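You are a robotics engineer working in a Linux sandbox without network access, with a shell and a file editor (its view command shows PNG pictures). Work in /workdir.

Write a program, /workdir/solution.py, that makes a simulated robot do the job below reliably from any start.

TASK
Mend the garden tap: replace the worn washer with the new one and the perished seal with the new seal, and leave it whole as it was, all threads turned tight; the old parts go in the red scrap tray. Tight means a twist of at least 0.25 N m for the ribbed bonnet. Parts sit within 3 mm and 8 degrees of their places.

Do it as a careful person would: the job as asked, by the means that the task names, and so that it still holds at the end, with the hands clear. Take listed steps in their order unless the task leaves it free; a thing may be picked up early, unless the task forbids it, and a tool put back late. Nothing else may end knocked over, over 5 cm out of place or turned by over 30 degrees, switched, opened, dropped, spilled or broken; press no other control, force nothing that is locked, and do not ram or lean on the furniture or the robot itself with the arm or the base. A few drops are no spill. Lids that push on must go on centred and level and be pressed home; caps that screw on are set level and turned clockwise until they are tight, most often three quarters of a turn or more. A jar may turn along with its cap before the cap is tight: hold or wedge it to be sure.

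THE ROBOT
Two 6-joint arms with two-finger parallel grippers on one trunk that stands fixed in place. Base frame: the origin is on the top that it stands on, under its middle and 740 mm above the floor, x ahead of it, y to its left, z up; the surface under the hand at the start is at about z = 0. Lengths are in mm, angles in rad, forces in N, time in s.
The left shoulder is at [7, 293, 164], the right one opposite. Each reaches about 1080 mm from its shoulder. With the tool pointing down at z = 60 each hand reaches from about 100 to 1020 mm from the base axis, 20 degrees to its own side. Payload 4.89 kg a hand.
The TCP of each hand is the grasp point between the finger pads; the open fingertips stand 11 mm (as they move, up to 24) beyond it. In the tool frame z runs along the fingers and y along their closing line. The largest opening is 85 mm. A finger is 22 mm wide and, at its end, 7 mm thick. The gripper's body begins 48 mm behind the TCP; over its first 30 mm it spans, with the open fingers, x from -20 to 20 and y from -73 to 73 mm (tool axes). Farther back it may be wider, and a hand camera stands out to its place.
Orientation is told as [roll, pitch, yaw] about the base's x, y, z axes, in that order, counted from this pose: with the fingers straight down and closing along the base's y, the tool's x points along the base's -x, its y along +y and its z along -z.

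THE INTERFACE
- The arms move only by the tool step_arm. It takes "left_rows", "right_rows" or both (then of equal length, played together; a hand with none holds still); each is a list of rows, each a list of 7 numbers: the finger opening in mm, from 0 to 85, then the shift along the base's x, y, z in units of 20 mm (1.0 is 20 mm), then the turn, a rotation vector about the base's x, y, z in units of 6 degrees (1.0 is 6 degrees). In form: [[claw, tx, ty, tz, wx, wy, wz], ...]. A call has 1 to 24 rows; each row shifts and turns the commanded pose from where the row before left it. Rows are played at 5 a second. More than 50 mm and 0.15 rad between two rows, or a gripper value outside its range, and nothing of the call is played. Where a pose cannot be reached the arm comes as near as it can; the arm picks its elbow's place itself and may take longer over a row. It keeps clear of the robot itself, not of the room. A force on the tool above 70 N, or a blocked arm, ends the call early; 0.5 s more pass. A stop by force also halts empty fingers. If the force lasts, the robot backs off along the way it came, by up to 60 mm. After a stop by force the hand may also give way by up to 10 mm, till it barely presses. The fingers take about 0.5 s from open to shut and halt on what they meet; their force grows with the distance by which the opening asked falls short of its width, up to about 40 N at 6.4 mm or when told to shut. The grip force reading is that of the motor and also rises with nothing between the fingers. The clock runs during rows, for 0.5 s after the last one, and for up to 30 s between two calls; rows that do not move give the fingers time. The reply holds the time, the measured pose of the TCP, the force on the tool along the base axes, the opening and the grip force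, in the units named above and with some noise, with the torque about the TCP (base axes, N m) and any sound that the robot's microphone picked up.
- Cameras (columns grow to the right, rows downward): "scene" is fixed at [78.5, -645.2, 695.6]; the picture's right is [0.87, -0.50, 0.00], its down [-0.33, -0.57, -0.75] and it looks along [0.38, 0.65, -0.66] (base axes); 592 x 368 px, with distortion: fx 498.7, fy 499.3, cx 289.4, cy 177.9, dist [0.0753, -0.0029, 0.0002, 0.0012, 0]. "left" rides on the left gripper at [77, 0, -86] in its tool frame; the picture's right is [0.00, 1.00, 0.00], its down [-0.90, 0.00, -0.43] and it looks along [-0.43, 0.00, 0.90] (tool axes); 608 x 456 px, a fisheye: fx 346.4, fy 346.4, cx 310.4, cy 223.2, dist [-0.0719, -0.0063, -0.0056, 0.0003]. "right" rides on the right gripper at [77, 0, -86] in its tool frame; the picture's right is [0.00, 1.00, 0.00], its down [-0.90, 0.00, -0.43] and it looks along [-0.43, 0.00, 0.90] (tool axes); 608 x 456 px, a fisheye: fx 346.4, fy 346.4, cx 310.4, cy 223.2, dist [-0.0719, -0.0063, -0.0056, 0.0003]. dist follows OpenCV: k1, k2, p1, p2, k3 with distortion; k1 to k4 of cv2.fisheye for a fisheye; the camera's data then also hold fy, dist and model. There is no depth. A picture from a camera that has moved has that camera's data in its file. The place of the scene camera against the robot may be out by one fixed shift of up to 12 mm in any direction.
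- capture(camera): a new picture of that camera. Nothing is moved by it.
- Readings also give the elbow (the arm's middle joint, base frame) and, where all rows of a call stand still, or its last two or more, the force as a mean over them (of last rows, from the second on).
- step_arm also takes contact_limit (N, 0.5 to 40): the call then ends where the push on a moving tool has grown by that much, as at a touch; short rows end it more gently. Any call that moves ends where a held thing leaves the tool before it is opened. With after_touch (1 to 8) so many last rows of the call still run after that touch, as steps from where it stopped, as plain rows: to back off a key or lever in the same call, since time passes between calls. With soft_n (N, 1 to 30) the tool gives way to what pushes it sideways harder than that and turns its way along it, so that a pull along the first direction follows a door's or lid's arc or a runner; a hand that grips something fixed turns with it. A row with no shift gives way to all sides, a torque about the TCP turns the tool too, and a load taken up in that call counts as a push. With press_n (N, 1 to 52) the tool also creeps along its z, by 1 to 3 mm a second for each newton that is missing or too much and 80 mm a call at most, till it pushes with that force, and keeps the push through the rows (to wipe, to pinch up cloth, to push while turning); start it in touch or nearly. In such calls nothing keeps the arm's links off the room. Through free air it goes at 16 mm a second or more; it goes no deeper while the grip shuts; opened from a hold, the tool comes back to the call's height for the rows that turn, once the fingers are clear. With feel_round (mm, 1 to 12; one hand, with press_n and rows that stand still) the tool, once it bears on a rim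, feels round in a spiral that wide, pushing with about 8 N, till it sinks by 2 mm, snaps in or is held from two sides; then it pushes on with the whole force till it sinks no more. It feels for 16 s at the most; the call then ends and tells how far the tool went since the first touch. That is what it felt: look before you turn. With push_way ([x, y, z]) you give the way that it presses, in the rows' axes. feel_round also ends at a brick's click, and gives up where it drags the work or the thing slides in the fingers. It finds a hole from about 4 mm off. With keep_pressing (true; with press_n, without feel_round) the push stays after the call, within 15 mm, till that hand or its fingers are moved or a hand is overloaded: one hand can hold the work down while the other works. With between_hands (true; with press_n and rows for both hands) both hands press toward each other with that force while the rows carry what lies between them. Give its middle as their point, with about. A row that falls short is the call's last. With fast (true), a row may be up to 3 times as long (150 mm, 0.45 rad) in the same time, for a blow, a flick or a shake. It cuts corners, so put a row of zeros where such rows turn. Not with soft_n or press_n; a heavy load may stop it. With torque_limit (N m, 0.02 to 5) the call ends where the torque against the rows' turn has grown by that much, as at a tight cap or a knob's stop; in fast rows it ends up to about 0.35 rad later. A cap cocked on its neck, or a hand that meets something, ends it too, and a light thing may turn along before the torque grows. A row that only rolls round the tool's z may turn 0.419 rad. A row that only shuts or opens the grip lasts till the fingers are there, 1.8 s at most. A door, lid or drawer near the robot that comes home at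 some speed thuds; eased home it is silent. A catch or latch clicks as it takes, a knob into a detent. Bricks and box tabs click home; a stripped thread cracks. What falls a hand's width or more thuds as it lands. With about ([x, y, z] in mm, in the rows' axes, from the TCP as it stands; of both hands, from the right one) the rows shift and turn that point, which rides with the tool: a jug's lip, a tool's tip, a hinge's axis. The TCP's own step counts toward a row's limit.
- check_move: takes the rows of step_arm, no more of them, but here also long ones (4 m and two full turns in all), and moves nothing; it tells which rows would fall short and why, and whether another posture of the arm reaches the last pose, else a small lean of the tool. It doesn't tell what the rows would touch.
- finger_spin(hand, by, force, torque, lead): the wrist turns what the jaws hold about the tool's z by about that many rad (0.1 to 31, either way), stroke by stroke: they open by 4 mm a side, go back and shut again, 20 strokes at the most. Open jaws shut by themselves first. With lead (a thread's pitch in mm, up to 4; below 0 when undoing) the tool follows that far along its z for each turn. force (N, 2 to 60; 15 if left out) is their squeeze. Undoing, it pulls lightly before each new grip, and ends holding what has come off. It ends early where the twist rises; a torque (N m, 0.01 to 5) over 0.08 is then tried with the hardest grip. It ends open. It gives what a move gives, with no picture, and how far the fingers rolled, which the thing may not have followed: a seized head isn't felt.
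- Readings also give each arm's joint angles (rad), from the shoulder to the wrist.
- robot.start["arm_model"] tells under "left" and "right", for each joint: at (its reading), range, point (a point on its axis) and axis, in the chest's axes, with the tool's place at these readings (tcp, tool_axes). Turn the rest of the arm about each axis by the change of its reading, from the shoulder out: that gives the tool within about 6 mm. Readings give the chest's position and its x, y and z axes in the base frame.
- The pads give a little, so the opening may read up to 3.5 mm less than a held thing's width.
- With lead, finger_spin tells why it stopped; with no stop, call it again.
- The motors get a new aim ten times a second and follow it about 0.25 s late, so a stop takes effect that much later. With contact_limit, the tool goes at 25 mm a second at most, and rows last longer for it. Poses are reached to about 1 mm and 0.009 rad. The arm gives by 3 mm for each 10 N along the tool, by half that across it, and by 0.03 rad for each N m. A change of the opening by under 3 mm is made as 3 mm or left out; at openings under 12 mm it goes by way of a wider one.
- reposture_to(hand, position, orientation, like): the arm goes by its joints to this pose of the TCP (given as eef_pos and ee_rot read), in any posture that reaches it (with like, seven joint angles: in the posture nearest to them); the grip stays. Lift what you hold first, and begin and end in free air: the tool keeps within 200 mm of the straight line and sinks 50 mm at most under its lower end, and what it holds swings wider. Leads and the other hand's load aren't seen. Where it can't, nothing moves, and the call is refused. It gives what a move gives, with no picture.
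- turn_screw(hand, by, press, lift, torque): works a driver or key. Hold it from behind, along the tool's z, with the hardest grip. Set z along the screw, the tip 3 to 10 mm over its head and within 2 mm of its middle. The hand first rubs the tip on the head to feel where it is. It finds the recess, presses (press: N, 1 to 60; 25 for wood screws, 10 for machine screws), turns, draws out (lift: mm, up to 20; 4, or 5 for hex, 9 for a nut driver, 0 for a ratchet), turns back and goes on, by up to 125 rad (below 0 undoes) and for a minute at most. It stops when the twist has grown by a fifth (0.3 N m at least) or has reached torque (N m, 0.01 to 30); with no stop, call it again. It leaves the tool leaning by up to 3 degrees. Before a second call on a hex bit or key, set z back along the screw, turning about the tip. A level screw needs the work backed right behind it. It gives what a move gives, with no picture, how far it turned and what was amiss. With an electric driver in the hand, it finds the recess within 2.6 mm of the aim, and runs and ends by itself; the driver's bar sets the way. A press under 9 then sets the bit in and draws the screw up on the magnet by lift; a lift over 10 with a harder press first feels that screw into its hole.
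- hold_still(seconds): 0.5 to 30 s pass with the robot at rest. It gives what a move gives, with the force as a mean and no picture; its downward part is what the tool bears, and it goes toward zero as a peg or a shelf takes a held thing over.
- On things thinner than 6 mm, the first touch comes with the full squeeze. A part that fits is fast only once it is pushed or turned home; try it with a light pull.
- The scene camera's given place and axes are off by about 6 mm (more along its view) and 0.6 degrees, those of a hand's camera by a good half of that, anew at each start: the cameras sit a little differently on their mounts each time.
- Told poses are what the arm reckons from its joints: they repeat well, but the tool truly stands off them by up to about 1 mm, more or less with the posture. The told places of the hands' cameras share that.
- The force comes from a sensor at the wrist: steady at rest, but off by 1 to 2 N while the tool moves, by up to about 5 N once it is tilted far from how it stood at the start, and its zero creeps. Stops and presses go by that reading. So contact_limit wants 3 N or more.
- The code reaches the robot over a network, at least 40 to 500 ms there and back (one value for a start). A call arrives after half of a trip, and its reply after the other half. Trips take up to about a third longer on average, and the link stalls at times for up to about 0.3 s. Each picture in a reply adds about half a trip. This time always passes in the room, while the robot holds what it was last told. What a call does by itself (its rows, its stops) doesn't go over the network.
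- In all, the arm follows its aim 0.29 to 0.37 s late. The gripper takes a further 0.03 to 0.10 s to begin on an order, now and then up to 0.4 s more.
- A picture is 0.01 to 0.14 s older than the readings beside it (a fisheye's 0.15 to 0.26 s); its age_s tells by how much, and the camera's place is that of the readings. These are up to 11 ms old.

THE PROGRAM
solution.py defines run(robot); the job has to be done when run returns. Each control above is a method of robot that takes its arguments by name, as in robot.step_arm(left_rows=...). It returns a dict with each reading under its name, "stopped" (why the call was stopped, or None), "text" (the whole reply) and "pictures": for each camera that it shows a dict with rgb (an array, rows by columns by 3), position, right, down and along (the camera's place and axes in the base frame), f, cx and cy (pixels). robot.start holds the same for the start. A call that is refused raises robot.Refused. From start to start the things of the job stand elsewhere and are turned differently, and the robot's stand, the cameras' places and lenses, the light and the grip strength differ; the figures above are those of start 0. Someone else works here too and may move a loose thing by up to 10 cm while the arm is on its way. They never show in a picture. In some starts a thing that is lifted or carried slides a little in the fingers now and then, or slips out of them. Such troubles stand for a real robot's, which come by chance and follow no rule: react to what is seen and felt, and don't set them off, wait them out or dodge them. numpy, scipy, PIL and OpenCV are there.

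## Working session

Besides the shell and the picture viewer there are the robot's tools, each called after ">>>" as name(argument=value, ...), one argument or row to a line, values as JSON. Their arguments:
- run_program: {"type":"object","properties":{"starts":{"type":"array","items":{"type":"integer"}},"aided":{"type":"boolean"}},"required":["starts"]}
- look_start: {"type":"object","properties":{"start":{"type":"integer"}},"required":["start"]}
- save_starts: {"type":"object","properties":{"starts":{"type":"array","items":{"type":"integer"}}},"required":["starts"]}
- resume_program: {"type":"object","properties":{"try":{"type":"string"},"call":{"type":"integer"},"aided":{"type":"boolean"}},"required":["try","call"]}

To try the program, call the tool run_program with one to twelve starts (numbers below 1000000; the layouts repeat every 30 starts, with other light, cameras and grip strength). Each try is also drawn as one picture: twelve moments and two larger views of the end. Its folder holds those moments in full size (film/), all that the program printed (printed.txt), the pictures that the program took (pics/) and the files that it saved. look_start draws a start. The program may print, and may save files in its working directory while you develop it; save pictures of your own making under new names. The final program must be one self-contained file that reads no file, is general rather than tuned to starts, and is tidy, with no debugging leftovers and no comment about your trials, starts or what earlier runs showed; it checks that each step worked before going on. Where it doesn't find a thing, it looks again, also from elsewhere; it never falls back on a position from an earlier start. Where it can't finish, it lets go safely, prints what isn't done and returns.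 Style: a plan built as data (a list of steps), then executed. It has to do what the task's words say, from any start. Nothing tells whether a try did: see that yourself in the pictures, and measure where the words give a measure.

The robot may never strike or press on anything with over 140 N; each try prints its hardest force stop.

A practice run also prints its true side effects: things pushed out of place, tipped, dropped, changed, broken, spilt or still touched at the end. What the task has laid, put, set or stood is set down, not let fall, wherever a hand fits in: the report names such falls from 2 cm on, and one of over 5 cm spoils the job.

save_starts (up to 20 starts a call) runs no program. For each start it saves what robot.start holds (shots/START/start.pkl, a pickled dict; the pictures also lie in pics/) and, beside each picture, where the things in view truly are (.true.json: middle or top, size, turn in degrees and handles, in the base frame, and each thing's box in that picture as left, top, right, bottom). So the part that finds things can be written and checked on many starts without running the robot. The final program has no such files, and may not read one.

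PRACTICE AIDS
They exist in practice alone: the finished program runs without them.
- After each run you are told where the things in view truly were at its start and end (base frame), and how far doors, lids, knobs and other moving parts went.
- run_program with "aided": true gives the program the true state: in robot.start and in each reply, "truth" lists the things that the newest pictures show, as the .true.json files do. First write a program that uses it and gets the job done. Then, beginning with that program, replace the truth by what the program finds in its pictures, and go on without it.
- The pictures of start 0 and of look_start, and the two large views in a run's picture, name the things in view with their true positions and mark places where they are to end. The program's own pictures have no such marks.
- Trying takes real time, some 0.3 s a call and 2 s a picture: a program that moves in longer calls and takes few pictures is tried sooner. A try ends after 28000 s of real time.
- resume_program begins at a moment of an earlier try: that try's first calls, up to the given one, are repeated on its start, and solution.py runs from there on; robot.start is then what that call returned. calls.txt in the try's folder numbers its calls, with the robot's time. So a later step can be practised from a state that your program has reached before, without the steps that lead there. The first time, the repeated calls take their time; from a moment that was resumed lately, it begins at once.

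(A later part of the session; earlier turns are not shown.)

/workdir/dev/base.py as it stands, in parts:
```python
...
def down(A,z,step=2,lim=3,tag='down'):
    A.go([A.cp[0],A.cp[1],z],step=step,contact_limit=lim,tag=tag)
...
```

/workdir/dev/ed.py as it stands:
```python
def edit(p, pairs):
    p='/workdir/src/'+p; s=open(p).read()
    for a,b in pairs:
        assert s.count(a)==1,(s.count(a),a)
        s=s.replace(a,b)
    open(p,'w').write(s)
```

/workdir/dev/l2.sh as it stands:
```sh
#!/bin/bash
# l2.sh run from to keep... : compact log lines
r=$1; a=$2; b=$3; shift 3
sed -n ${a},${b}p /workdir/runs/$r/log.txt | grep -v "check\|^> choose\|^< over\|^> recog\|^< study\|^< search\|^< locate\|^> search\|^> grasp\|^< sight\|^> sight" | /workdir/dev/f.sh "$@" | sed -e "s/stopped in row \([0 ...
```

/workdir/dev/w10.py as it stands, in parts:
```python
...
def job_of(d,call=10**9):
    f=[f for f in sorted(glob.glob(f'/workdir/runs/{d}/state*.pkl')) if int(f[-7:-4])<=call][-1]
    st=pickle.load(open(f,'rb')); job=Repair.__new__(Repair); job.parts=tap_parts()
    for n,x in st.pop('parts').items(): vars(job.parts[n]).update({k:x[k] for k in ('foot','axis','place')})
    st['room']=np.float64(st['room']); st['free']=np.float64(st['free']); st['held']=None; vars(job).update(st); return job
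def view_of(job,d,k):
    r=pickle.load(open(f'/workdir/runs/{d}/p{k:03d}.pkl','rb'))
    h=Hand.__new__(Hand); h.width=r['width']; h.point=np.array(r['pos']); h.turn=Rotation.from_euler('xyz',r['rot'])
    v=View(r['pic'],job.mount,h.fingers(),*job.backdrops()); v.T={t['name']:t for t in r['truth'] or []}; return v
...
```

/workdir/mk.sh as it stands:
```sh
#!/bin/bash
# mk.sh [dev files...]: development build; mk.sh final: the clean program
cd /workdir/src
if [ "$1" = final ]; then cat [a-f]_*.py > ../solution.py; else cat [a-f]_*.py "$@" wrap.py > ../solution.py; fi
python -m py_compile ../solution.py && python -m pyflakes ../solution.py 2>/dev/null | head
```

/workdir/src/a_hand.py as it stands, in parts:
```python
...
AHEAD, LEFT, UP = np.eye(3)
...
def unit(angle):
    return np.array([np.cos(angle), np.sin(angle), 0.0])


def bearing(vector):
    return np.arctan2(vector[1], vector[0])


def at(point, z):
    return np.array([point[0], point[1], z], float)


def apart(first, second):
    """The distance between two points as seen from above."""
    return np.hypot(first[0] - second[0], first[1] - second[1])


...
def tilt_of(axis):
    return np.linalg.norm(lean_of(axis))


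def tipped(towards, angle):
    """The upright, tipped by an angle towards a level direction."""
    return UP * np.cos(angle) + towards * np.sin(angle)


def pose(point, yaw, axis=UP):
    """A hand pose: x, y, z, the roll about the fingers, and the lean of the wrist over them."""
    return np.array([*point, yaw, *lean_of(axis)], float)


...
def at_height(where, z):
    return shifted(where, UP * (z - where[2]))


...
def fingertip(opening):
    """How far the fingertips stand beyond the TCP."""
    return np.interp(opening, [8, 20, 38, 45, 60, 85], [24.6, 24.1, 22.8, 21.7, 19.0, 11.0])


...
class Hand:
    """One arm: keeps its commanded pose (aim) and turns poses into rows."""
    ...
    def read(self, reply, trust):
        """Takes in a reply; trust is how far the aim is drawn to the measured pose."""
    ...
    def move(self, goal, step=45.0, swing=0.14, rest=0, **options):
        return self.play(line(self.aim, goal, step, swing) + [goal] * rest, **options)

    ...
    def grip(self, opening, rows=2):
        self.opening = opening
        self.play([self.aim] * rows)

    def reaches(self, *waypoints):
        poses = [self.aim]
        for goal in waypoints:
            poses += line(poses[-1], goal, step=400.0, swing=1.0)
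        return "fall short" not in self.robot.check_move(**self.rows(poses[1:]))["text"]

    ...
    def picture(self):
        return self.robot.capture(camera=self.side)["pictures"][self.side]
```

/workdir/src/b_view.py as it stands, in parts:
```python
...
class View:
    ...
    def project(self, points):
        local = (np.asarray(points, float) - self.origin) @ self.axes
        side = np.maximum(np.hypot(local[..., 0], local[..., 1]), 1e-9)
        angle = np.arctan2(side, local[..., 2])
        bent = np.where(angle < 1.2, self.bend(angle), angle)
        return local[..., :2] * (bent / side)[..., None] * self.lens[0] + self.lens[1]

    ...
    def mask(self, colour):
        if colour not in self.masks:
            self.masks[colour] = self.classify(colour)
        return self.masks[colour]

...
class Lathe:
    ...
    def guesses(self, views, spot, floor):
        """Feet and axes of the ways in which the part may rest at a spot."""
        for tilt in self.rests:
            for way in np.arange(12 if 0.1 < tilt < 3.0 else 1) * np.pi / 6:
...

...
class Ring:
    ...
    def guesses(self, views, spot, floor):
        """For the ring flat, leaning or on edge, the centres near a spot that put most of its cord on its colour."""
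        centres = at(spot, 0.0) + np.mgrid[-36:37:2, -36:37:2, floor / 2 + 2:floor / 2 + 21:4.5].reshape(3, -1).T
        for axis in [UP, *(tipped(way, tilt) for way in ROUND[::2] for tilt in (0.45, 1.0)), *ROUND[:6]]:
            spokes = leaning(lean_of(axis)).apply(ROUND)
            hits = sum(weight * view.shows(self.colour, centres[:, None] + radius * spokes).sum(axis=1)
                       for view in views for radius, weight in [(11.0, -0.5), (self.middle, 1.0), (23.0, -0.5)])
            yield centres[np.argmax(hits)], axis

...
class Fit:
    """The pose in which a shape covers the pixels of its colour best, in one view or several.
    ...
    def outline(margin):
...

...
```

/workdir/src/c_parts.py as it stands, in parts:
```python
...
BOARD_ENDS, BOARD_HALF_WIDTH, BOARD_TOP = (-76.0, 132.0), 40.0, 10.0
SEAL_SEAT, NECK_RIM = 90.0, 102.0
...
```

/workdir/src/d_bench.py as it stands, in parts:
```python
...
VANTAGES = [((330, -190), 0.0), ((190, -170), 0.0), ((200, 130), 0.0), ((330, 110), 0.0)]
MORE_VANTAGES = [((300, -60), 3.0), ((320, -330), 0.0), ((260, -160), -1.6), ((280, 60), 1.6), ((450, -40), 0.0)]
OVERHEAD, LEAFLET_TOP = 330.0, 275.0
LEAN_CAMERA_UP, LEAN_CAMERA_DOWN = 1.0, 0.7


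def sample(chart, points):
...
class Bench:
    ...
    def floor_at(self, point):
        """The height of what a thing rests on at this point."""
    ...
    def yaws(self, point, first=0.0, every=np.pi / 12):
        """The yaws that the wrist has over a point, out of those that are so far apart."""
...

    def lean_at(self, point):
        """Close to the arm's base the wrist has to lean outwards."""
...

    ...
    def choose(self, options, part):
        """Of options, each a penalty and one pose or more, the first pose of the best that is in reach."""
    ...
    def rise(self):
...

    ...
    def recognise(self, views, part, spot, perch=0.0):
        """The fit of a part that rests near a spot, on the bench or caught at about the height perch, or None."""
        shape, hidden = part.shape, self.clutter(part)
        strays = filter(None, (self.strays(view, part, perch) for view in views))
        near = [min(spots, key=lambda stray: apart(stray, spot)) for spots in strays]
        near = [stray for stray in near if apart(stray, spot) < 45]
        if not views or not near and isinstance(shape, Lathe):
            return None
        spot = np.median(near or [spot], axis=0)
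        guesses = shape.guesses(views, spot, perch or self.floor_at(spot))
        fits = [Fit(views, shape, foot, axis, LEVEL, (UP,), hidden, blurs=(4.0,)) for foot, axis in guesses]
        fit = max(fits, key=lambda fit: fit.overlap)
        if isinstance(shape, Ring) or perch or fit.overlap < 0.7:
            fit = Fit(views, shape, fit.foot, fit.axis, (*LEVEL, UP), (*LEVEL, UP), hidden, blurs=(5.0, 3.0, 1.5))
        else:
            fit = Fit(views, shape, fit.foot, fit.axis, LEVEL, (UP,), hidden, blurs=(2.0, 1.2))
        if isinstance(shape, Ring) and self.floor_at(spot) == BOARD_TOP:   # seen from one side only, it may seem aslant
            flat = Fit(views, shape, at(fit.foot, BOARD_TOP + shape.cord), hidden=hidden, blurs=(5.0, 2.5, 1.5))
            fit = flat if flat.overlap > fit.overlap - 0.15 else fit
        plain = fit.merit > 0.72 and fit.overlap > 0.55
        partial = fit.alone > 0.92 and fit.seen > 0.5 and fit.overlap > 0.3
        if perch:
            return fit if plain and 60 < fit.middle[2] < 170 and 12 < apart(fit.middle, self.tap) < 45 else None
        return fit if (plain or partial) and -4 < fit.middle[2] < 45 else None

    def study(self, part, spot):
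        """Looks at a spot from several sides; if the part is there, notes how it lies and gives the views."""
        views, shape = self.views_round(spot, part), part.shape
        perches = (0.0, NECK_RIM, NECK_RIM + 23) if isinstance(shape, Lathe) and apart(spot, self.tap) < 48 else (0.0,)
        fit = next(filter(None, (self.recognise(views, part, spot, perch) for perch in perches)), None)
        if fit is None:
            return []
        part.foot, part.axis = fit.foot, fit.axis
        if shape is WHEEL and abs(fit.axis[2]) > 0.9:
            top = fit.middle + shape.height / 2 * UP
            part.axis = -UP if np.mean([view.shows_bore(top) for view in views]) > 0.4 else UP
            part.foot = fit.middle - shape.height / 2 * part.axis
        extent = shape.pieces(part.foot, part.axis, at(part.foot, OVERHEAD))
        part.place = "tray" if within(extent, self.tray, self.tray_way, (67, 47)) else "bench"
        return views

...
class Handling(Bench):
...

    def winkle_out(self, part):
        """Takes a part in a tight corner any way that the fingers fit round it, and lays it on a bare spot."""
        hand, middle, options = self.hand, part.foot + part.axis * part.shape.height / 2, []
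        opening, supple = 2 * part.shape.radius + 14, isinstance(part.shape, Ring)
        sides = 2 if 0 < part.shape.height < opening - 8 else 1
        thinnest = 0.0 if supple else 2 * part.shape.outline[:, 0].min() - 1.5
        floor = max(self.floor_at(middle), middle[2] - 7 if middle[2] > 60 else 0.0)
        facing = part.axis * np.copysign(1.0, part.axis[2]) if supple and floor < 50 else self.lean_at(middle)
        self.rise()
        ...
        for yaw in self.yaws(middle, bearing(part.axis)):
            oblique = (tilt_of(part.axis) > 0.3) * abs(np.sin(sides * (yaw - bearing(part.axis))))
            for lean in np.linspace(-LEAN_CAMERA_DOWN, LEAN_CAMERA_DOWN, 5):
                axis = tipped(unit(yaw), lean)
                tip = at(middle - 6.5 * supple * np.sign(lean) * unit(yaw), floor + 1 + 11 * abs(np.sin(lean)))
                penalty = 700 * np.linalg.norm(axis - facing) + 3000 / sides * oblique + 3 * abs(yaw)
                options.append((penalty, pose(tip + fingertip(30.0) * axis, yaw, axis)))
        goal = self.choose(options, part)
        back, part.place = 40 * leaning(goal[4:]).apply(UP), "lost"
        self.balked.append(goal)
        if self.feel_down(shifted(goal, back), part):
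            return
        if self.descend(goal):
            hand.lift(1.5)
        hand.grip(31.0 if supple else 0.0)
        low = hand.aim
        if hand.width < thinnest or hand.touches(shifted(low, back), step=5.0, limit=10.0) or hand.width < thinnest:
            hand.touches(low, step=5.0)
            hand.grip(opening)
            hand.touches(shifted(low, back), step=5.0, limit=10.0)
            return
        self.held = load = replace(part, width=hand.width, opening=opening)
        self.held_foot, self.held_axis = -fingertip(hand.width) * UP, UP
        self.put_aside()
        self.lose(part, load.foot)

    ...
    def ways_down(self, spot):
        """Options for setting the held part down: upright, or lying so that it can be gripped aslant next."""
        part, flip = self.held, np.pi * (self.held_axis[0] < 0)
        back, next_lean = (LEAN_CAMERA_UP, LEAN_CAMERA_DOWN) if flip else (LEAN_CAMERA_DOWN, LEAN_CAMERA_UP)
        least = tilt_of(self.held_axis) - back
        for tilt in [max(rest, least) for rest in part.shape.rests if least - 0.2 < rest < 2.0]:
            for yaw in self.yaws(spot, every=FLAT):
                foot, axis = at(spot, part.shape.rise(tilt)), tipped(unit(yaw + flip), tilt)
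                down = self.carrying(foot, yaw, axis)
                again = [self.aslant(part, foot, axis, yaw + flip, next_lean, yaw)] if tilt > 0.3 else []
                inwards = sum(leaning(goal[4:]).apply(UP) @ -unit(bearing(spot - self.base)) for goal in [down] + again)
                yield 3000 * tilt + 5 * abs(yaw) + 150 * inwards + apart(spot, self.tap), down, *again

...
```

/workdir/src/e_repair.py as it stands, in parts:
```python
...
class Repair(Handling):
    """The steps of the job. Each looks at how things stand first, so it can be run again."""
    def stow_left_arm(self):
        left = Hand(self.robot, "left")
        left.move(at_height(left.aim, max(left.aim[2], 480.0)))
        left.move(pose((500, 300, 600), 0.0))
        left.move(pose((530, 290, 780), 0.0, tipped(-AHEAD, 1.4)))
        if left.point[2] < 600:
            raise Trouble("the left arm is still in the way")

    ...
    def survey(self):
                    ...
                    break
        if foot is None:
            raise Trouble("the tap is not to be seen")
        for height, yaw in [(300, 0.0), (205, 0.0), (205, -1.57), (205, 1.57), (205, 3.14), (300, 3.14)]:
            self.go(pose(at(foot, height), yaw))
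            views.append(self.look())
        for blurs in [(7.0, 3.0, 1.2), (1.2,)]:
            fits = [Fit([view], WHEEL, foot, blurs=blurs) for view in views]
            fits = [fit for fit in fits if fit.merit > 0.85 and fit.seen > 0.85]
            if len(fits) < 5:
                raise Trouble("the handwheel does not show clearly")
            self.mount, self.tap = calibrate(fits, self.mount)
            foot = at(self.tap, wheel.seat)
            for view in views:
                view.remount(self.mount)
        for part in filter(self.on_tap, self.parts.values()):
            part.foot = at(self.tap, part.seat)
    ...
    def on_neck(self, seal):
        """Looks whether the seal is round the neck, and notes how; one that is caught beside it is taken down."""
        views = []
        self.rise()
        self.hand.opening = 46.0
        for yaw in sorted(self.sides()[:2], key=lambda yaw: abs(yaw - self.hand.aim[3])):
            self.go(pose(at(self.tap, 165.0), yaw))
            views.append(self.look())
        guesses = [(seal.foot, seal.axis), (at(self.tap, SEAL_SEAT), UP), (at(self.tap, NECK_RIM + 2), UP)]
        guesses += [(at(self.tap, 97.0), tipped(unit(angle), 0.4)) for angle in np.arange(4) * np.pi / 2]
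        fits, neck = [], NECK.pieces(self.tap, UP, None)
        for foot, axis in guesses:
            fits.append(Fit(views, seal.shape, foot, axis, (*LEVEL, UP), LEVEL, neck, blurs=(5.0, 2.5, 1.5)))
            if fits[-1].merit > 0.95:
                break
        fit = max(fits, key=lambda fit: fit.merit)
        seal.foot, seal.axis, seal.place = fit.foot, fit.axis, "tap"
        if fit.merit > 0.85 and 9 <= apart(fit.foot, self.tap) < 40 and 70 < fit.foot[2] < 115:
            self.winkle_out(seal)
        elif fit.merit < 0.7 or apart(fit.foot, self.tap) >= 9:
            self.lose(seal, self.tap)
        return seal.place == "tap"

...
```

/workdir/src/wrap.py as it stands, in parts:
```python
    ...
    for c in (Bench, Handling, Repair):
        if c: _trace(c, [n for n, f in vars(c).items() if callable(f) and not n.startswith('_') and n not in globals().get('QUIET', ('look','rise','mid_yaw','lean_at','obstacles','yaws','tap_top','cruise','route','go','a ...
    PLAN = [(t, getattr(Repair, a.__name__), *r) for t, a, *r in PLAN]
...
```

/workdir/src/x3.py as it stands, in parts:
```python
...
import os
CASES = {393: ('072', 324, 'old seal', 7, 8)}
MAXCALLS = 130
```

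View /workdir/runs/077_start436/film.png

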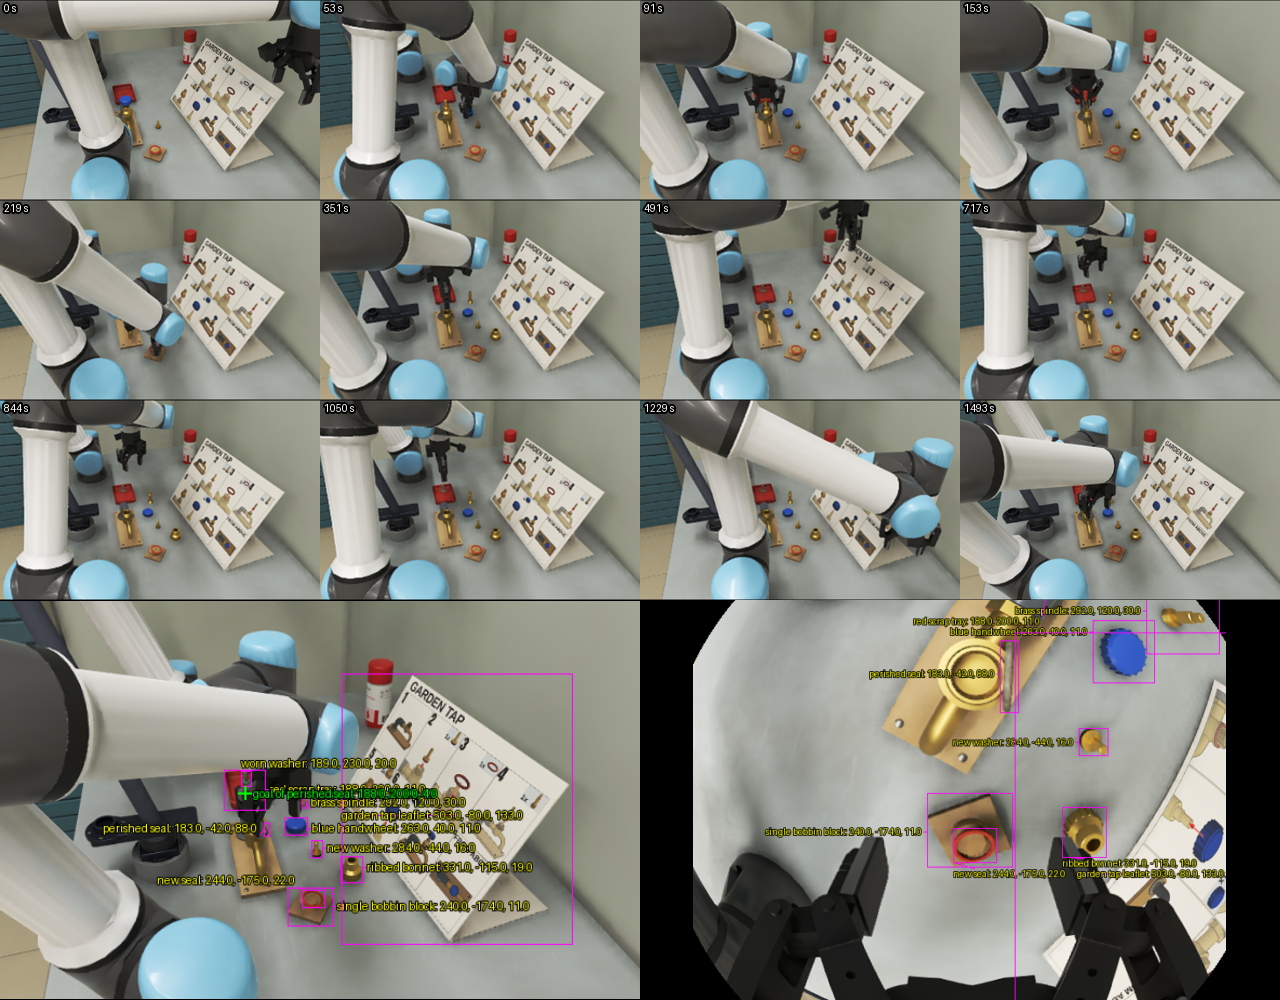

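```bash
cd /workdir && cat > src/x9.py <<'E'

def dev_run(robot):
    job = Repair(robot); job.tap = at((168, -50), 0)
    left = Hand(robot, "left"); hand = job.hand
    left.move(at_height(left.aim, max(left.aim[2], 480.0)))
    left.move(pose((500, 300, 600), 0.0))
    hand.move(pose((330, -190, 330), 0.0))
    base = np.array([60., 420, 0])
    def stow(theta, r, z, lean):
        d = unit(-theta); off = unit(-theta - np.pi / 2)
        return pose(at(base + r * d + 133 * off, z), -theta, tipped(-d, lean))
    for name, goal in [('now', pose((530, 290, 780), 0.0, tipped(-AHEAD, 1.4))), ('0.3', stow(0.3, 470, 800, 1.4)), ('0.6', stow(0.6, 440, 860, 1.5)), ('0.9', stow(0.9, 400, 900, 1.6))]:
        ok = left.move(goal)
        r = robot.hold_still(seconds=0.5)
        print(name, ok, goal[:3].round(), left.point, r['left_joint angles'], r['left_elbow'])
        for p in [(190, 230), (190, 170), (130, 200), (240, 330), (140, 300), (60, 130)]:
            row = ''
            for yaw in job.yaws(at(p, 0), every=np.pi / 4):
                row += '.' if hand.reaches(pose(at(p, 180), yaw), pose(at(p, 110), yaw), pose(at(p, 40), yaw)) else 'X'
            print('  ', p, row, '.' if hand.reaches(pose(at(p, 330), 0.0)) else 'X')
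E
./mk.sh x9.py
```

```text
(no output)
```

>>> run_program(
  starts=[436],
  aided=true,
)

```text
start 436: the program ran to its end; ended at 26 s after 219 calls; force stops 0; side effects: none; picture: runs/078_start436/film.png
truly, at the start (base frame, mm): new washer middle [284.0, -44.0, 16.0], turned 87.0 degrees; new seal middle [240.0, -174.0, 21.0], turned -127.0 degrees; brass spindle middle [168.0, -50.0, 125.0], turned -90.0 degrees; ribbed bonnet middle [168.0, -50.0, 110.0], turned -90.0 degrees; blue handwheel middle [168.0, -50.0, 152.0], turned -90.0 degrees; perished seal middle [168.0, -50.0, 90.0], turned -90.0 degrees; tap scrap top [188.0, 200.0, 4.0], turned -90.0 degrees; garden tap leaflet middle [503.0, -80.0, 133.0], turned -83.0 degrees; steel parts dish middle [548.0, -570.0, 21.0], turned -90.0 degrees; lid middle [578.0, 430.0, 153.0], turned -90.0 degrees
truly, at the end (base frame, mm): new washer middle [284.0, -44.0, 16.0], turned 87.0 degrees; new seal middle [240.0, -174.0, 21.0], turned -127.0 degrees; ribbed bonnet middle [168.0, -50.0, 110.0], turned -90.0 degrees; blue handwheel middle [168.0, -50.0, 152.0], turned -90.0 degrees; perished seal middle [168.0, -50.0, 90.0], turned -90.0 degrees; tap scrap top [188.0, 200.0, 4.0], turned -90.0 degrees; garden tap leaflet middle [503.0, -80.0, 133.0], turned -83.0 degrees; single bobbin block middle [240.0, -174.0, 11.0], turned -127.0 degrees
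now True [530. 290. 780.] [530.2 290.  780.3] [-0.014, -0.347, 0.0, 1.501, 2.553, 1.56, -0.003] [-84.8, 411.1, 564.1]
   (190, 230) XXXXXXXX .
   (190, 170) .X...... .
   (130, 200) XXXXXXXX .
   (240, 330) ........ .
   (140, 300) XXXXXXX .
   (60, 130) XX...X. .
0.3 True [470. 154. 800.] [469.3 153.9 800.1] [0.293, -0.328, 0.0, 1.435, 2.51, 1.562, 0.0] [-73.0, 452.9, 566.1]
   (190, 230) ..X..... .
   (190, 170) ........ .
   (130, 200) XXXXX..X .
   (240, 330) ........ .
   (140, 300) XXXXXXX .
   (60, 130) ....... .
0.6 True [348.  62. 860.] [348.1  60.9 860.5] [0.593, -0.332, 0.0, 1.333, 2.503, 1.564, -0.002] [-59.1, 492.0, 566.0]
   (190, 230) ........ .
   (190, 170) ........ .
   (130, 200) .X...... .
   (240, 330) ........ .
   (140, 300) XXXX.XX .
   (60, 130) ....... .
0.9 True [204.  24. 900.] [204.3  23.9 900.1] [0.892, -0.374, 0.0, 1.307, 2.536, 1.56, -0.002] [-42.9, 535.9, 559.8]
   (190, 230) ........ .
   (190, 170) ........ .
   (130, 200) ........ .
   (240, 330) ........ .
   (140, 300) XXX..XX .
   (60, 130) ....... .
```

```bash
cd /workdir && python - <<'E'
s=open('src/x9.py').read()
a=s.index("    for name, goal in"); b=s.index("        ok = left")
s=s[:a]+"    for name, goal in [('A', pose((300, -10, 950), -0.85, tipped(unit(2.29), 1.9)))]:\n"+s[b:]
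s+='''        for p, yaw in VANTAGES + MORE_VANTAGES + [((168, -50), 2.5), ((168, -50), -2), ((268, -150), 3.0), ((218, 50), 3.14)]:
            print(p, hand.reaches(pose(at(p, 330), yaw)), end='; ')
'''
open('src/x9.py','w').write(s)
E
./mk.sh x9.py
```

```text
(no output)
```

>>> run_program(
  starts=[436,429],
  aided=true,
)

```text
start 436: the program ran to its end; ended at 13 s after 70 calls; force stops 0; side effects: none; picture: runs/079_start436/film.png
truly, at the start (base frame, mm): new washer middle [284.0, -44.0, 16.0], turned 87.0 degrees; new seal middle [240.0, -174.0, 21.0], turned -127.0 degrees; brass spindle middle [168.0, -50.0, 125.0], turned -90.0 degrees; ribbed bonnet middle [168.0, -50.0, 110.0], turned -90.0 degrees; blue handwheel middle [168.0, -50.0, 152.0], turned -90.0 degrees; perished seal middle [168.0, -50.0, 90.0], turned -90.0 degrees; tap scrap top [188.0, 200.0, 4.0], turned -90.0 degrees; garden tap leaflet middle [503.0, -80.0, 133.0], turned -83.0 degrees; steel parts dish middle [548.0, -570.0, 21.0], turned -90.0 degrees; lid middle [578.0, 430.0, 153.0], turned -90.0 degrees
truly, at the end (base frame, mm): new washer middle [284.0, -44.0, 16.0], turned 87.0 degrees; new seal middle [240.0, -174.0, 21.0], turned -127.0 degrees; ribbed bonnet middle [168.0, -50.0, 110.0], turned -90.0 degrees; blue handwheel middle [168.0, -50.0, 152.0], turned -90.0 degrees; perished seal middle [168.0, -50.0, 90.0], turned -90.0 degrees; tap scrap top [188.0, 200.0, 4.0], turned -90.0 degrees; garden tap leaflet middle [503.0, -80.0, 133.0], turned -83.0 degrees; single bobbin block middle [240.0, -174.0, 11.0], turned -127.0 degrees
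A True [300. -10. 950.] [299.9 -10.2 949.7] [0.726, -0.166, 0.0, 1.22, 2.955, 1.454, 0.045] [3.1, 461.0, 583.0]
   (190, 230) ........ .
   (190, 170) ........ .
   (130, 200) ........ .
   (240, 330) ........ .
   (140, 300) XXX..XX .
   (60, 130) ....... .
(330, -190) True; (190, -170) True; (200, 130) True; (330, 110) True; (300, -60) True; (320, -330) True; (260, -160) True; (280, 60) True; (450, -40) True; (168, -50) True; (168, -50) True; (268, -150) True; (218, 50) True;

start 429: the program ran to its end; ended at 39 s after 70 calls; force stops 0; side effects: none; picture: runs/079_start429/film.png
truly, at the start (base frame, mm): new washer middle [235.0, -278.0, 16.0], turned -43.0 degrees; new seal middle [168.0, -187.0, 21.0], turned -60.0 degrees; ribbed bonnet middle [168.0, -50.0, 110.0], turned -90.0 degrees; blue handwheel middle [168.0, -50.0, 152.0], turned -90.0 degrees; perished seal middle [168.0, -50.0, 90.0], turned -90.0 degrees; tap scrap top [188.0, 200.0, 4.0], turned -90.0 degrees; steel parts dish middle [548.0, -570.0, 21.0], turned -90.0 degrees; garden tap leaflet middle [386.0, -188.0, 133.0], turned -93.0 degrees
truly, at the end (base frame, mm): new washer middle [235.0, -278.0, 16.0], turned -43.0 degrees; new seal middle [168.0, -187.0, 21.0], turned -60.0 degrees; ribbed bonnet middle [168.0, -50.0, 110.0], turned -90.0 degrees; blue handwheel middle [168.0, -50.0, 152.0], turned -90.0 degrees; perished seal middle [168.0, -50.0, 90.0], turned -90.0 degrees; tap scrap top [188.0, 200.0, 4.0], turned -90.0 degrees; garden tap leaflet middle [386.0, -188.0, 133.0], turned -93.0 degrees; single bobbin block middle [168.0, -187.0, 11.0], turned -60.0 degrees
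A True [300. -10. 950.] [300.7 -10.4 949.2] [0.723, -0.166, 0.0, 1.223, 2.962, 1.447, 0.047] [3.0, 461.0, 583.0]
   (190, 230) ........ .
   (190, 170) ........ .
   (130, 200) ........ .
   (240, 330) ........ .
   (140, 300) XXX..XX .
   (60, 130) ....... .
(330, -190) True; (190, -170) True; (200, 130) True; (330, 110) True; (300, -60) True; (320, -330) True; (260, -160) True; (280, 60) True; (450, -40) True; (168, -50) True; (168, -50) True; (268, -150) True; (218, 50) True;
```

```bash
cd /workdir && python - <<'E'
exec(open('/workdir/dev/ed.py').read())
edit('e_repair.py',[('''        left = Hand(self.robot, "left")
''','''        """Raises the left hand high and swings the arm inwards, which takes its shoulder away from the tray."""
        left = Hand(self.robot, "left")
'''),('left.move(pose((530, 290, 780), 0.0, tipped(-AHEAD, 1.4)))','left.move(pose((300, -10, 950), -0.85, tipped(-unit(-0.85), 1.9)))')])
edit('d_bench.py',[('''        for tilt in [max(rest, least) for rest in part.shape.rests if least - 0.2 < rest < 2.0]:
''','''        for tilt in [max(rest, least) for rest in part.shape.rests if least - 0.2 < rest < 2.0] or [np.pi]:
'''),('''"""Options for setting the held part down: upright, or lying so that it can be gripped aslant next."""''','''"""Options for setting the held part down: upright, or else so that it can be gripped aslant next."""''')])
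E
n=$(grep -n "> pinch_old_seal" runs/077_start436/log.txt | head -1 | cut -d: -f1); dev/l2.sh 077_start436 $n $((n+75)) perseal; cat dev/w10.py
```

```text
> pinch_old_seal [] 
  #184 step16 t276 [170.4,-61.7,139.8] [0.003,0.441,0.002] F [-0.2,-1.2,2.3] Tz -0.05 w 44.1  
  #185 step9 t278 [170.5,-61.4,126.4] [0.003,0.44,0.0] F [-0.6,-1.3,2.2] Tz -0.04 w 44.1 {cl: 3.0} ['TOUCH 8l']
  #186 step2 t279 [171.5,-61.8,129.5] [0.003,0.44,0.0] F [-0.9,-1.5,0.9] Tz -0.07 w 44.1  
  #187 step2 t281 [171.5,-61.7,129.5] [0.003,0.44,0.0] F [-0.7,-0.9,1.1] Tz -0.02 w 3.6  
< grasp True
  #188 step3 t282 [171.3,-61.0,135.2] [0.004,0.441,0.0] F [-0.7,-2.4,0.5] Tz -0.13 w 3.6  
  #189 step3 t283 [172.0,-59.6,155.1] [0.004,0.44,0.0] F [-0.6,-1.2,0.6] Tz -0.08 w 0.0  ['stopped in row 3 (right hand): the held thing left the tool
  #190 step2 t284 [172.1,-59.5,154.9] [0.004,0.44,0.0] F [-0.5,-1.3,0.7] Tz -0.08 w 0.0  
  #191 step2 t286 [172.1,-59.5,154.9] [0.004,0.44,0.0] F [-0.3,-1.0,0.7] Tz -0.06 w 18.0  
<! pinch_old_seal Trouble('the old seal slipped out of the fingers') 
<! scrap_old_seal Trouble('the old seal slipped out of the fingers') 
> recover [] 
  #192 step1 t286 [172.0,-59.8,156.1] [0.004,0.44,0.0] F [-0.5,-1.5,0.9] Tz -0.07 w 18.0  
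> scrap_old_seal [] 
> on_neck ['old seal'] 
  #193 step5 t288 [168.8,-49.7,165.0] [0.002,-0.002,0.002] F [0.1,-0.3,0.4] Tz -0.03 w 45.9  
  #194 PIC 20 perseal[171,-39,95]/57
  #195 step6 t290 [169.0,-49.5,165.1] [-0.001,0.0,-1.576] F [0.2,-0.9,0.1] Tz 0.0 w 45.9  
  #196 PIC 21 perseal[171,-39,95]/57
> winkle_out ['old seal'] 
< choose [171.77,-38.71,114.18,1.32,0.0,0.0]
  #198 step22 t300 [171.0,-39.1,156.5] [-0.004,0.004,1.32] F [-0.5,-0.8,0.1] Tz -0.02 w 51.9  
  #199 step2 t302 [172.1,-39.4,156.5] [-0.004,0.004,1.318] F [-0.3,-0.6,-0.4] Tz -0.02 w 51.9  
  #200 step2 t303 [171.5,-38.1,156.4] [-0.004,0.004,1.318] F [-0.3,-0.6,0.0] Tz 0.0 w 51.9  
  #201 step3 t304 [171.4,-38.1,154.2] [-0.002,0.004,1.318] F [-0.5,-0.9,0.6] Tz 0.0 w 51.9 {cl: 3.0} 
  #202 step14 t308 [171.1,-38.0,113.9] [-0.002,-0.003,1.318] F [-0.3,-0.2,-0.1] Tz 0.01 w 51.9 {cl: 3.0} 
  #203 step2 t310 [171.1,-38.0,114.0] [-0.002,-0.003,1.318] F [-0.2,0.1,0.4] Tz 0.0 w 38.1  
  #204 step8 t311 [171.7,-38.2,140.3] [-0.002,-0.005,1.318] F [0.0,-0.7,0.7] Tz -0.02 w 30.9 {cl: 10.0} ['stopped in row 6 (right hand): the held thin
  #205 step6 t313 [172.3,-38.2,128.3] [-0.004,-0.003,1.32] F [0.4,-0.2,0.7] Tz -0.01 w 30.9 {cl: 3.0} ['TOUCH 5l']
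  #206 step2 t314 [172.3,-38.2,128.3] [-0.002,-0.003,1.32] F [0.0,-0.2,0.7] Tz -0.01 w 51.9  
  #207 step6 t316 [171.3,-39.1,154.1] [0.005,0.003,1.32] F [-0.3,0.0,-0.3] Tz -0.02 w 51.9 {cl: 10.0} 
< on_neck False
   AT old seal lost [171.77 -38.71  96.8 ] tilt 55 way 75 [sc 0.56 al 0.90 seen 0.55 ov 0.43]
> locate ['old seal'] 
> study ['old seal',[171.77,-38.71,96.8]] 
  #208 step1 t317 [171.0,-38.9,156.2] [0.005,0.003,1.32] F [0.5,0.0,-0.6] Tz -0.01 w 51.9  
  #210 step6 t319 [171.7,-39.1,156.1] [0.002,0.004,3.14] F [0.3,-1.2,-0.7] Tz -0.03 w 69.9  
  #211 PIC 22 perseal[182,-42,88]/79
  #213 step7 t321 [171.6,-39.1,156.0] [-0.004,-0.005,1.044] F [0.0,-0.7,-1.1] Tz -0.01 w 69.9  
  #214 PIC 23 perseal[182,-42,88]/79
  #216 step7 t323 [171.7,-39.0,155.9] [0.005,0.0,-1.049] F [0.6,-0.3,-0.4] Tz -0.02 w 69.9  
  #217 PIC 24 perseal[182,-42,88]/79
< recognise ('FIT',[167.41,-45.83,43.89],[0.85,0.27,0.46],62.85,1.0,0.82,0.2)
   AT old seal bench [167.41 -45.83  43.89] tilt 63 way 18 [sc 0.29 al 0.93 seen 0.55 ov 0.23]
> winkle_out ['old seal'] 
  #218 step1 t331 [171.7,-39.0,155.9] [0.006,0.0,-1.047] F [0.6,-0.1,-0.5] Tz -0.02 w 69.9  
< choose [164.76,-37.69,35.97,1.88,-0.67,-0.22]
  #220 step23 t336 [156.2,-12.7,155.8] [-0.003,0.702,1.889] F [1.3,-0.7,-0.4] Tz 0.02 w 51.9  
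  #221 step2 t337 [156.2,-12.6,155.8] [-0.005,0.702,1.887] F [1.4,-0.4,-0.2] Tz 0.01 w 51.9  
  #222 step2 t338 [157.0,-13.9,155.9] [-0.005,0.702,1.887] F [1.2,-0.6,-0.1] Tz 0.04 w 51.9  
  #223 step24 t344 [157.1,-13.5,106.3] [-0.005,0.702,1.887] F [1.4,-0.4,-0.3] Tz -0.01 w 51.9 {cl: 3.0} 
  #224 step24 t347 [157.7,-13.5,91.9] [-0.005,0.702,1.885] F [2.6,-0.2,0.1] Tz -0.04 w 51.9 {cl: 3.0} ['TOUCH 12']
> study ['old seal',[167.41,-45.83,43.89]] 
  #225 step2 t348 [157.3,-13.7,156.9] [-0.004,0.7,1.883] F [1.4,-1.4,-0.6] Tz 0.02 w 51.9  
  #227 step12 t351 [167.2,-44.9,155.9] [0.005,-0.002,3.14] F [0.3,0.0,0.5] Tz 0.0 w 69.9  
  #228 PIC 25 perseal[182,-42,88]/79
  #230 step7 t353 [167.0,-45.9,156.0] [0.001,0.0,1.044] F [0.1,-0.3,-0.2] Tz 0.0 w 69.9  
  #231 PIC 26 perseal[182,-42,88]/79
  #233 step7 t356 [167.0,-45.9,156.4] [0.003,0.0,-1.045] F [-0.4,0.1,0.4] Tz -0.01 w 69.9  
import sys,re,os,glob,pickle,time
for _f in sorted(glob.glob('/workdir/src/[a-e]_*.py')): exec(compile(open(_f).read(),_f,'exec'))
np.set_printoptions(suppress=True,precision=1,linewidth=200)
def job_of(d,call=10**9):
    f=[f for f in sorted(glob.glob(f'/workdir/runs/{d}/state*.pkl')) if int(f[-7:-4])<=call][-1]
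    st=pickle.load(open(f,'rb')); job=Repair.__new__(Repair); job.parts=tap_parts()
    for n,x in st.pop('parts').items(): vars(job.parts[n]).update({k:x[k] for k in ('foot','axis','place')})
    st['room']=np.float64(st['room']); st['free']=np.float64(st['free']); st['held']=None; vars(job).update(st); return job
def view_of(job,d,k):
    r=pickle.load(open(f'/workdir/runs/{d}/p{k:03d}.pkl','rb'))
    h=Hand.__new__(Hand); h.width=r['width']; h.point=np.array(r['pos']); h.turn=Rotation.from_euler('xyz',r['rot'])
    v=View(r['pic'],job.mount,h.fingers(),*job.backdrops()); v.T={t['name']:t for t in r['truth'] or []}; return v
def studies(d,name):
    L=open(f'/workdir/runs/{d}/log.txt').read().split('\n'); out=[]; cur=None
    for l in L:
        m=re.match(r"> study \['"+name+r"', \[(.*)\]\]",l)
        if m: cur=[np.array(eval(m.group(1))),[],0]
        m=re.match(r"  #(\d+) PIC (\d+)",l)
        if m and cur: cur[1].append(int(m.group(2))); cur[2]=int(m.group(1))
        if l.startswith('   AT') and cur:
            if cur[1]: out.append((*cur,l))
            cur=None
    return out
```

```bash
cd /workdir && python - <<'E'
exec(open('/workdir/dev/ed.py').read())
edit('b_view.py',[('''        centres = at(spot, 0.0) + np.mgrid[-36:37:2, -36:37:2, floor / 2 + 2:floor / 2 + 21:4.5].reshape(3, -1).T
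''','''        lowest = max(floor / 2 + 2, floor - 20)
        centres = at(spot, lowest) + np.mgrid[-36:37:2, -36:37:2, 0:19:4.5].reshape(3, -1).T
''')])
E
cat > dev/w20.py <<'E'
exec(open('/workdir/dev/w10.py').read())
_fi=Fit.__init__
def _f2(s,*a,**k): _fi(s,*a,**k); Fit.last=s
Fit.__init__=_f2
d='077_start436'; job=job_of(d,190); part=job.parts['old seal']; part.place='lost'
for ks in [(20,21),(22,23,24),(25,26,27)]:
    vs=[view_of(job,d,k) for k in ks]; t=vs[0].T['perished seal']
    for perch in (0.0,NECK_RIM):
        t0=time.time(); ok=job.recognise(vs,part,job.tap,perch); f=Fit.last
        print(ks,perch,bool(ok),f.foot,f.axis,round(np.degrees(f.tilt)),f'sc {f.score:.2f} al {f.alone:.2f} seen {f.seen:.2f} ov {f.overlap:.2f}',t['centre'],t['tilt'],round(time.time()-t0))
ims=[]
for k in (20,21,22,23,24):
    v=view_of(job,d,k); c=v.project(at(job.tap,95)).astype(int); x,y=max(c[0]-80,0),max(c[1]-80,0)
    a=v.picture['rgb'][y:y+160,x:x+160]; b=a.copy(); b[v.mask('dull')[y:y+160,x:x+160]]=(0,255,0); ims.append(np.vstack([a,b]))
cv2.imwrite('/workdir/v/a.png',cv2.resize(np.hstack(ims),None,fx=1.6,fy=1.6)[...,::-1])
E
python dev/w20.py
```

```text
(20, 21) 0.0 True [183.6 -80.3  12.2] [0. 0. 1.] 0 sc 0.91 al 0.79 seen 0.25 ov 0.53 [171.0, -39.0, 95.0] 57 4
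(20, 21) 102.0 False [172.4 -36.2  12.2] [0. 0. 1.] 0 sc 0.30 al 0.79 seen 0.31 ov 0.19 [171.0, -39.0, 95.0] 57 5
(22, 23, 24) 0.0 False [154.2 -50.3  12.2] [0. 0. 1.] 0 sc 0.29 al 0.93 seen 0.55 ov 0.23 [182.0, -42.0, 88.0] 79 8
(22, 23, 24) 102.0 True [183.2 -43.1  12.2] [0. 0. 1.] 0 sc 0.20 al 0.92 seen 0.33 ov 0.16 [182.0, -42.0, 88.0] 79 7
(25, 26, 27) 0.0 False [182.5 -36.1  12.2] [0. 0. 1.] 0 sc 0.10 al 0.93 seen 0.28 ov 0.08 [182.0, -42.0, 88.0] 79 7
(25, 26, 27) 102.0 True [185.5 -41.7  12.2] [0. 0. 1.] 0 sc 0.16 al 0.93 seen 0.35 ov 0.14 [182.0, -42.0, 88.0] 79 7
```

View /workdir/v/a.png

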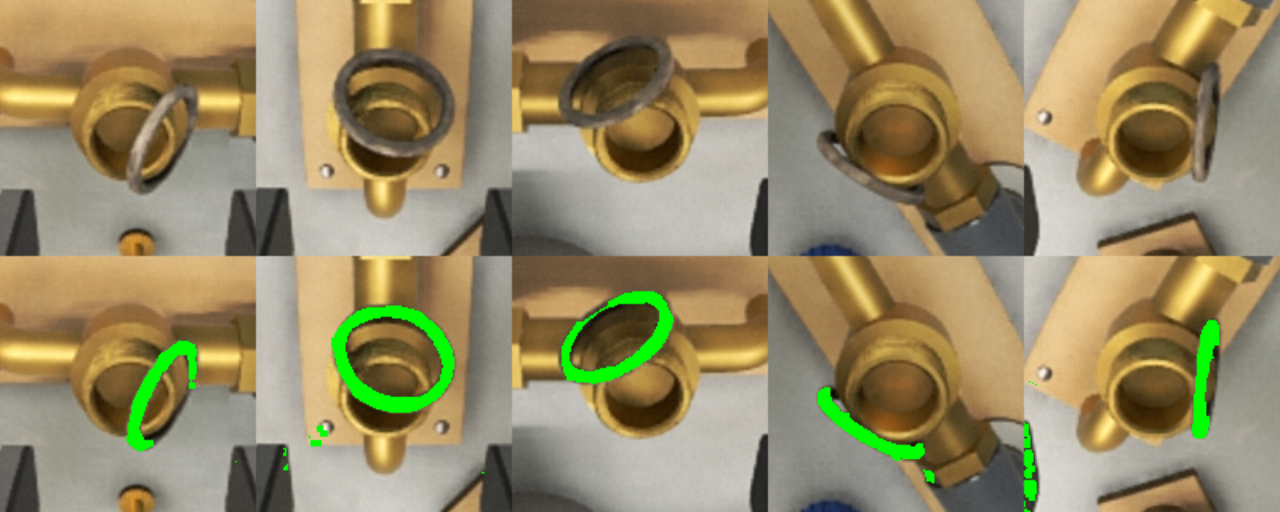

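```bash
cd /workdir && python - <<'E'
exec(open('/workdir/dev/ed.py').read())
s=open('src/d_bench.py').read()
a=s.index("    def winkle_out(self, part):"); b=s.index("        back, part.place = 40 * leaning")
new='''    def ways_round(self, part):
        """Options for getting the fingers round a part, whichever way it lies."""
        middle, supple = part.foot + part.axis * part.shape.height / 2, isinstance(part.shape, Ring)
        sides = 2 if 0 < part.shape.height < self.hand.opening - 8 else 1
        floor = max(self.floor_at(middle), middle[2] - 7 if middle[2] > 60 else 0.0)
        facing = part.axis * np.copysign(1.0, part.axis[2]) if supple and floor < 50 else self.lean_at(middle)
        for yaw, lean in product(self.yaws(middle, bearing(part.axis)), LEANS):
            oblique = (tilt_of(part.axis) > 0.3) * abs(np.sin(sides * (yaw - bearing(part.axis))))
            axis = tipped(unit(yaw), lean)
            tip = at(middle - 6.5 * supple * np.sign(lean) * unit(yaw), floor + 1 + 11 * abs(np.sin(lean)))
            penalty = 700 * np.linalg.norm(axis - facing) + 3000 / sides * oblique + 3 * abs(yaw)
            yield penalty, pose(tip + fingertip(30.0) * axis, yaw, axis)

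    def ways_to_nip(self, seal):
        """Options for nipping the top of a seal that stands steeply."""
        for yaw, lean in product(self.yaws(seal.foot, bearing(seal.axis) + np.pi / 2, np.pi), LEANS):
            axis = tipped(unit(yaw), lean)
            spoke = axis - (axis @ seal.axis) * seal.axis
            top = seal.foot + seal.shape.middle * spoke / np.linalg.norm(spoke)
            yield 700 * abs(lean) + 3 * abs(yaw), pose(top + (fingertip(seal.opening) - 8) * axis, yaw, axis)

    def winkle_out(self, part):
        """Takes a part in a tight corner any way that the fingers fit, and lays it on a bare spot."""
        hand, supple = self.hand, isinstance(part.shape, Ring)
        steep = supple and abs(part.axis[2]) < 0.7
        thinnest = 2.0 if supple else 2 * part.shape.outline[:, 0].min() - 1.5
        self.rise()
        hand.opening = opening = part.opening if steep else 2 * part.shape.radius + 14
        goal = self.choose(list(self.ways_to_nip(part) if steep else self.ways_round(part)), part)
'''
open('src/d_bench.py','w').write(s[:a]+new+s[b:])
edit('d_bench.py',[("hand.grip(31.0 if supple else 0.0)","hand.grip(31.0 if supple and not steep else 0.0, rows=3)"),
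("LEAN_CAMERA_UP, LEAN_CAMERA_DOWN = 1.0, 0.7\n","LEAN_CAMERA_UP, LEAN_CAMERA_DOWN = 1.0, 0.7\nLEANS = np.linspace(-LEAN_CAMERA_DOWN, LEAN_CAMERA_DOWN, 5)\n"),
("        if isinstance(shape, Ring) and self.floor_at(spot) == BOARD_TOP:   # seen from one side only, it may seem aslant\n",
 "        if isinstance(shape, Ring) and floor == BOARD_TOP:   # seen from one side only, it may seem aslant\n"),
("        guesses = shape.guesses(views, spot, perch or self.floor_at(spot))\n","        floor = perch or self.floor_at(spot)\n        guesses = shape.guesses(views, spot, floor)\n"),
("60 < fit.middle[2] < 170 and 12 < apart(fit.middle, self.tap) < 45 else None","60 < fit.middle[2] < 170 and 8 < apart(fit.middle, self.tap) < 45 else None"),
('''        perches = (0.0, NECK_RIM, NECK_RIM + 23) if isinstance(shape, Lathe) and apart(spot, self.tap) < 48 else (0.0,)
        fit = next(filter(None, (self.recognise(views, part, spot, perch) for perch in perches)), None)
''','''        perches = (0.0, NECK_RIM, NECK_RIM + 23) if apart(spot, self.tap) < 48 else (0.0,)
        fits = filter(None, (self.recognise(views, part, spot, perch) for perch in perches))
        fit = max(fits, key=lambda fit: fit.overlap, default=None)
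'''),
])
edit('e_repair.py',[('''        if fit.merit > 0.85 and 9 <= apart(fit.foot, self.tap) < 40 and 70 < fit.foot[2] < 115:
            self.winkle_out(seal)
        elif fit.merit''','''        if fit.merit'''),
('"""Looks whether the seal is round the neck, and notes how; one that is caught beside it is taken down."""','"""Looks whether the seal is round the neck, and notes how."""')])
E
python dev/w20.py; grep -n "STATE" runs/077_start436/log.txt
```

```text
(20, 21) 0.0 True [183.6 -80.3  12.2] [0. 0. 1.] 0 sc 0.91 al 0.79 seen 0.25 ov 0.53 [171.0, -39.0, 95.0] 57 4
(20, 21) 102.0 True [171.4 -38.9  96.2] [0.2 0.8 0.5] 57 sc 1.00 al 1.00 seen 0.75 ov 0.94 [171.0, -39.0, 95.0] 57 5
(22, 23, 24) 0.0 False [154.2 -50.3  12.2] [0. 0. 1.] 0 sc 0.29 al 0.93 seen 0.55 ov 0.23 [182.0, -42.0, 88.0] 79 7
(22, 23, 24) 102.0 True [183.4 -41.8  90.2] [0.9 0.5 0.2] 79 sc 0.98 al 1.00 seen 0.65 ov 0.95 [182.0, -42.0, 88.0] 79 7
(25, 26, 27) 0.0 False [182.5 -36.1  12.2] [0. 0. 1.] 0 sc 0.10 al 0.93 seen 0.28 ov 0.08 [182.0, -42.0, 88.0] 79 8
(25, 26, 27) 102.0 True [183.4 -42.   90.5] [0.9 0.5 0.2] 79 sc 0.99 al 1.00 seen 0.65 ov 0.94 [182.0, -42.0, 88.0] 79 7
5:STATE after stow_left_arm call 3
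32:STATE after survey call 27
59:STATE after take_off call 41
118:STATE after unscrew_bonnet call 86
164:STATE after take_off call 107
225:STATE after raise_new_seal call 139
282:STATE after scrap_worn_washer call 170
```

```bash
cd /workdir && python - <<'E'
exec(open('/workdir/dev/ed.py').read())
edit('d_bench.py',[("load = replace(part, width=hand.width, opening=opening)","load = replace(part, grip=max(part.grip, 50.0), width=hand.width, opening=opening)")])
edit('x3.py',[("CASES = {393: ('072', 324, 'old seal', 7, 8)}","CASES = {436: ('077', 170, 'old seal', 7, 8)}")])
edit('wrap.py',[("'ways_down',","'ways_down','ways_round','ways_to_nip',")])
E
./mk.sh x3.py
```

```text
(no output)
```

>>> resume_program(
  try="runs/077_start436",
  call=192,
  aided=true,
)

```text
start 436: the program ran to its end; ended at 503 s after 100 calls; force stops 0; side effects: none; picture: runs/080_start436/film.png
truly, at the start (base frame, mm): new washer middle [284.0, -44.0, 16.0], turned 87.0 degrees; new seal middle [240.0, -174.0, 21.0], turned -127.0 degrees; brass spindle middle [168.0, -50.0, 125.0], turned -90.0 degrees; ribbed bonnet middle [168.0, -50.0, 110.0], turned -90.0 degrees; blue handwheel middle [168.0, -50.0, 152.0], turned -90.0 degrees; perished seal middle [168.0, -50.0, 90.0], turned -90.0 degrees; tap scrap top [188.0, 200.0, 4.0], turned -90.0 degrees; garden tap leaflet middle [503.0, -80.0, 133.0], turned -83.0 degrees; steel parts dish middle [548.0, -570.0, 21.0], turned -90.0 degrees; lid middle [578.0, 430.0, 153.0], turned -90.0 degrees
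truly, at the end (base frame, mm): new washer middle [284.0, -44.0, 16.0], turned 87.0 degrees; new seal middle [244.0, -175.0, 22.0], turned -128.0 degrees; brass spindle middle [292.0, 120.0, 30.0], turned 0.0 degrees; ribbed bonnet middle [331.0, -115.0, 19.0], turned 118.0 degrees; blue handwheel middle [263.0, 40.0, 11.0], turned -30.0 degrees; worn washer middle [189.0, 230.0, 20.0], turned -75.0 degrees; perished seal middle [186.0, 169.0, 6.0], turned 77.0 degrees; tap scrap top [188.0, 200.0, 4.0], turned -90.0 degrees; red scrap tray middle [188.0, 200.0, 11.0], turned -90.0 degrees; single bobbin block middle [240.0, -174.0, 11.0], turned -127.0 degrees; garden tap leaflet middle [503.0, -80.0, 133.0], turned -83.0 degrees
put the perished seal in the scrap tray the old seal slipped out of the fingers
```

>>> resume_program(
  try="runs/077_start436",
  call=208,
  aided=true,
)

```text
start 436: the program ran to its end; ended at 575 s after 120 calls; force stops 0; side effects: none; picture: runs/081_start436/film.png
truly, at the start (base frame, mm): new washer middle [284.0, -44.0, 16.0], turned 87.0 degrees; new seal middle [240.0, -174.0, 21.0], turned -127.0 degrees; brass spindle middle [168.0, -50.0, 125.0], turned -90.0 degrees; ribbed bonnet middle [168.0, -50.0, 110.0], turned -90.0 degrees; blue handwheel middle [168.0, -50.0, 152.0], turned -90.0 degrees; perished seal middle [168.0, -50.0, 90.0], turned -90.0 degrees; tap scrap top [188.0, 200.0, 4.0], turned -90.0 degrees; garden tap leaflet middle [503.0, -80.0, 133.0], turned -83.0 degrees; steel parts dish middle [548.0, -570.0, 21.0], turned -90.0 degrees; lid middle [578.0, 430.0, 153.0], turned -90.0 degrees
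truly, at the end (base frame, mm): new washer middle [284.0, -44.0, 16.0], turned 87.0 degrees; new seal middle [244.0, -175.0, 22.0], turned -128.0 degrees; brass spindle middle [292.0, 120.0, 30.0], turned 0.0 degrees; ribbed bonnet middle [331.0, -115.0, 19.0], turned 118.0 degrees; blue handwheel middle [263.0, 40.0, 11.0], turned -30.0 degrees; worn washer middle [189.0, 230.0, 20.0], turned -75.0 degrees; perished seal middle [182.0, 182.0, 6.0], turned -123.0 degrees; tap scrap top [188.0, 200.0, 4.0], turned -90.0 degrees; red scrap tray middle [188.0, 200.0, 11.0], turned -90.0 degrees; single bobbin block middle [240.0, -174.0, 11.0], turned -127.0 degrees; garden tap leaflet middle [503.0, -80.0, 133.0], turned -83.0 degrees
```

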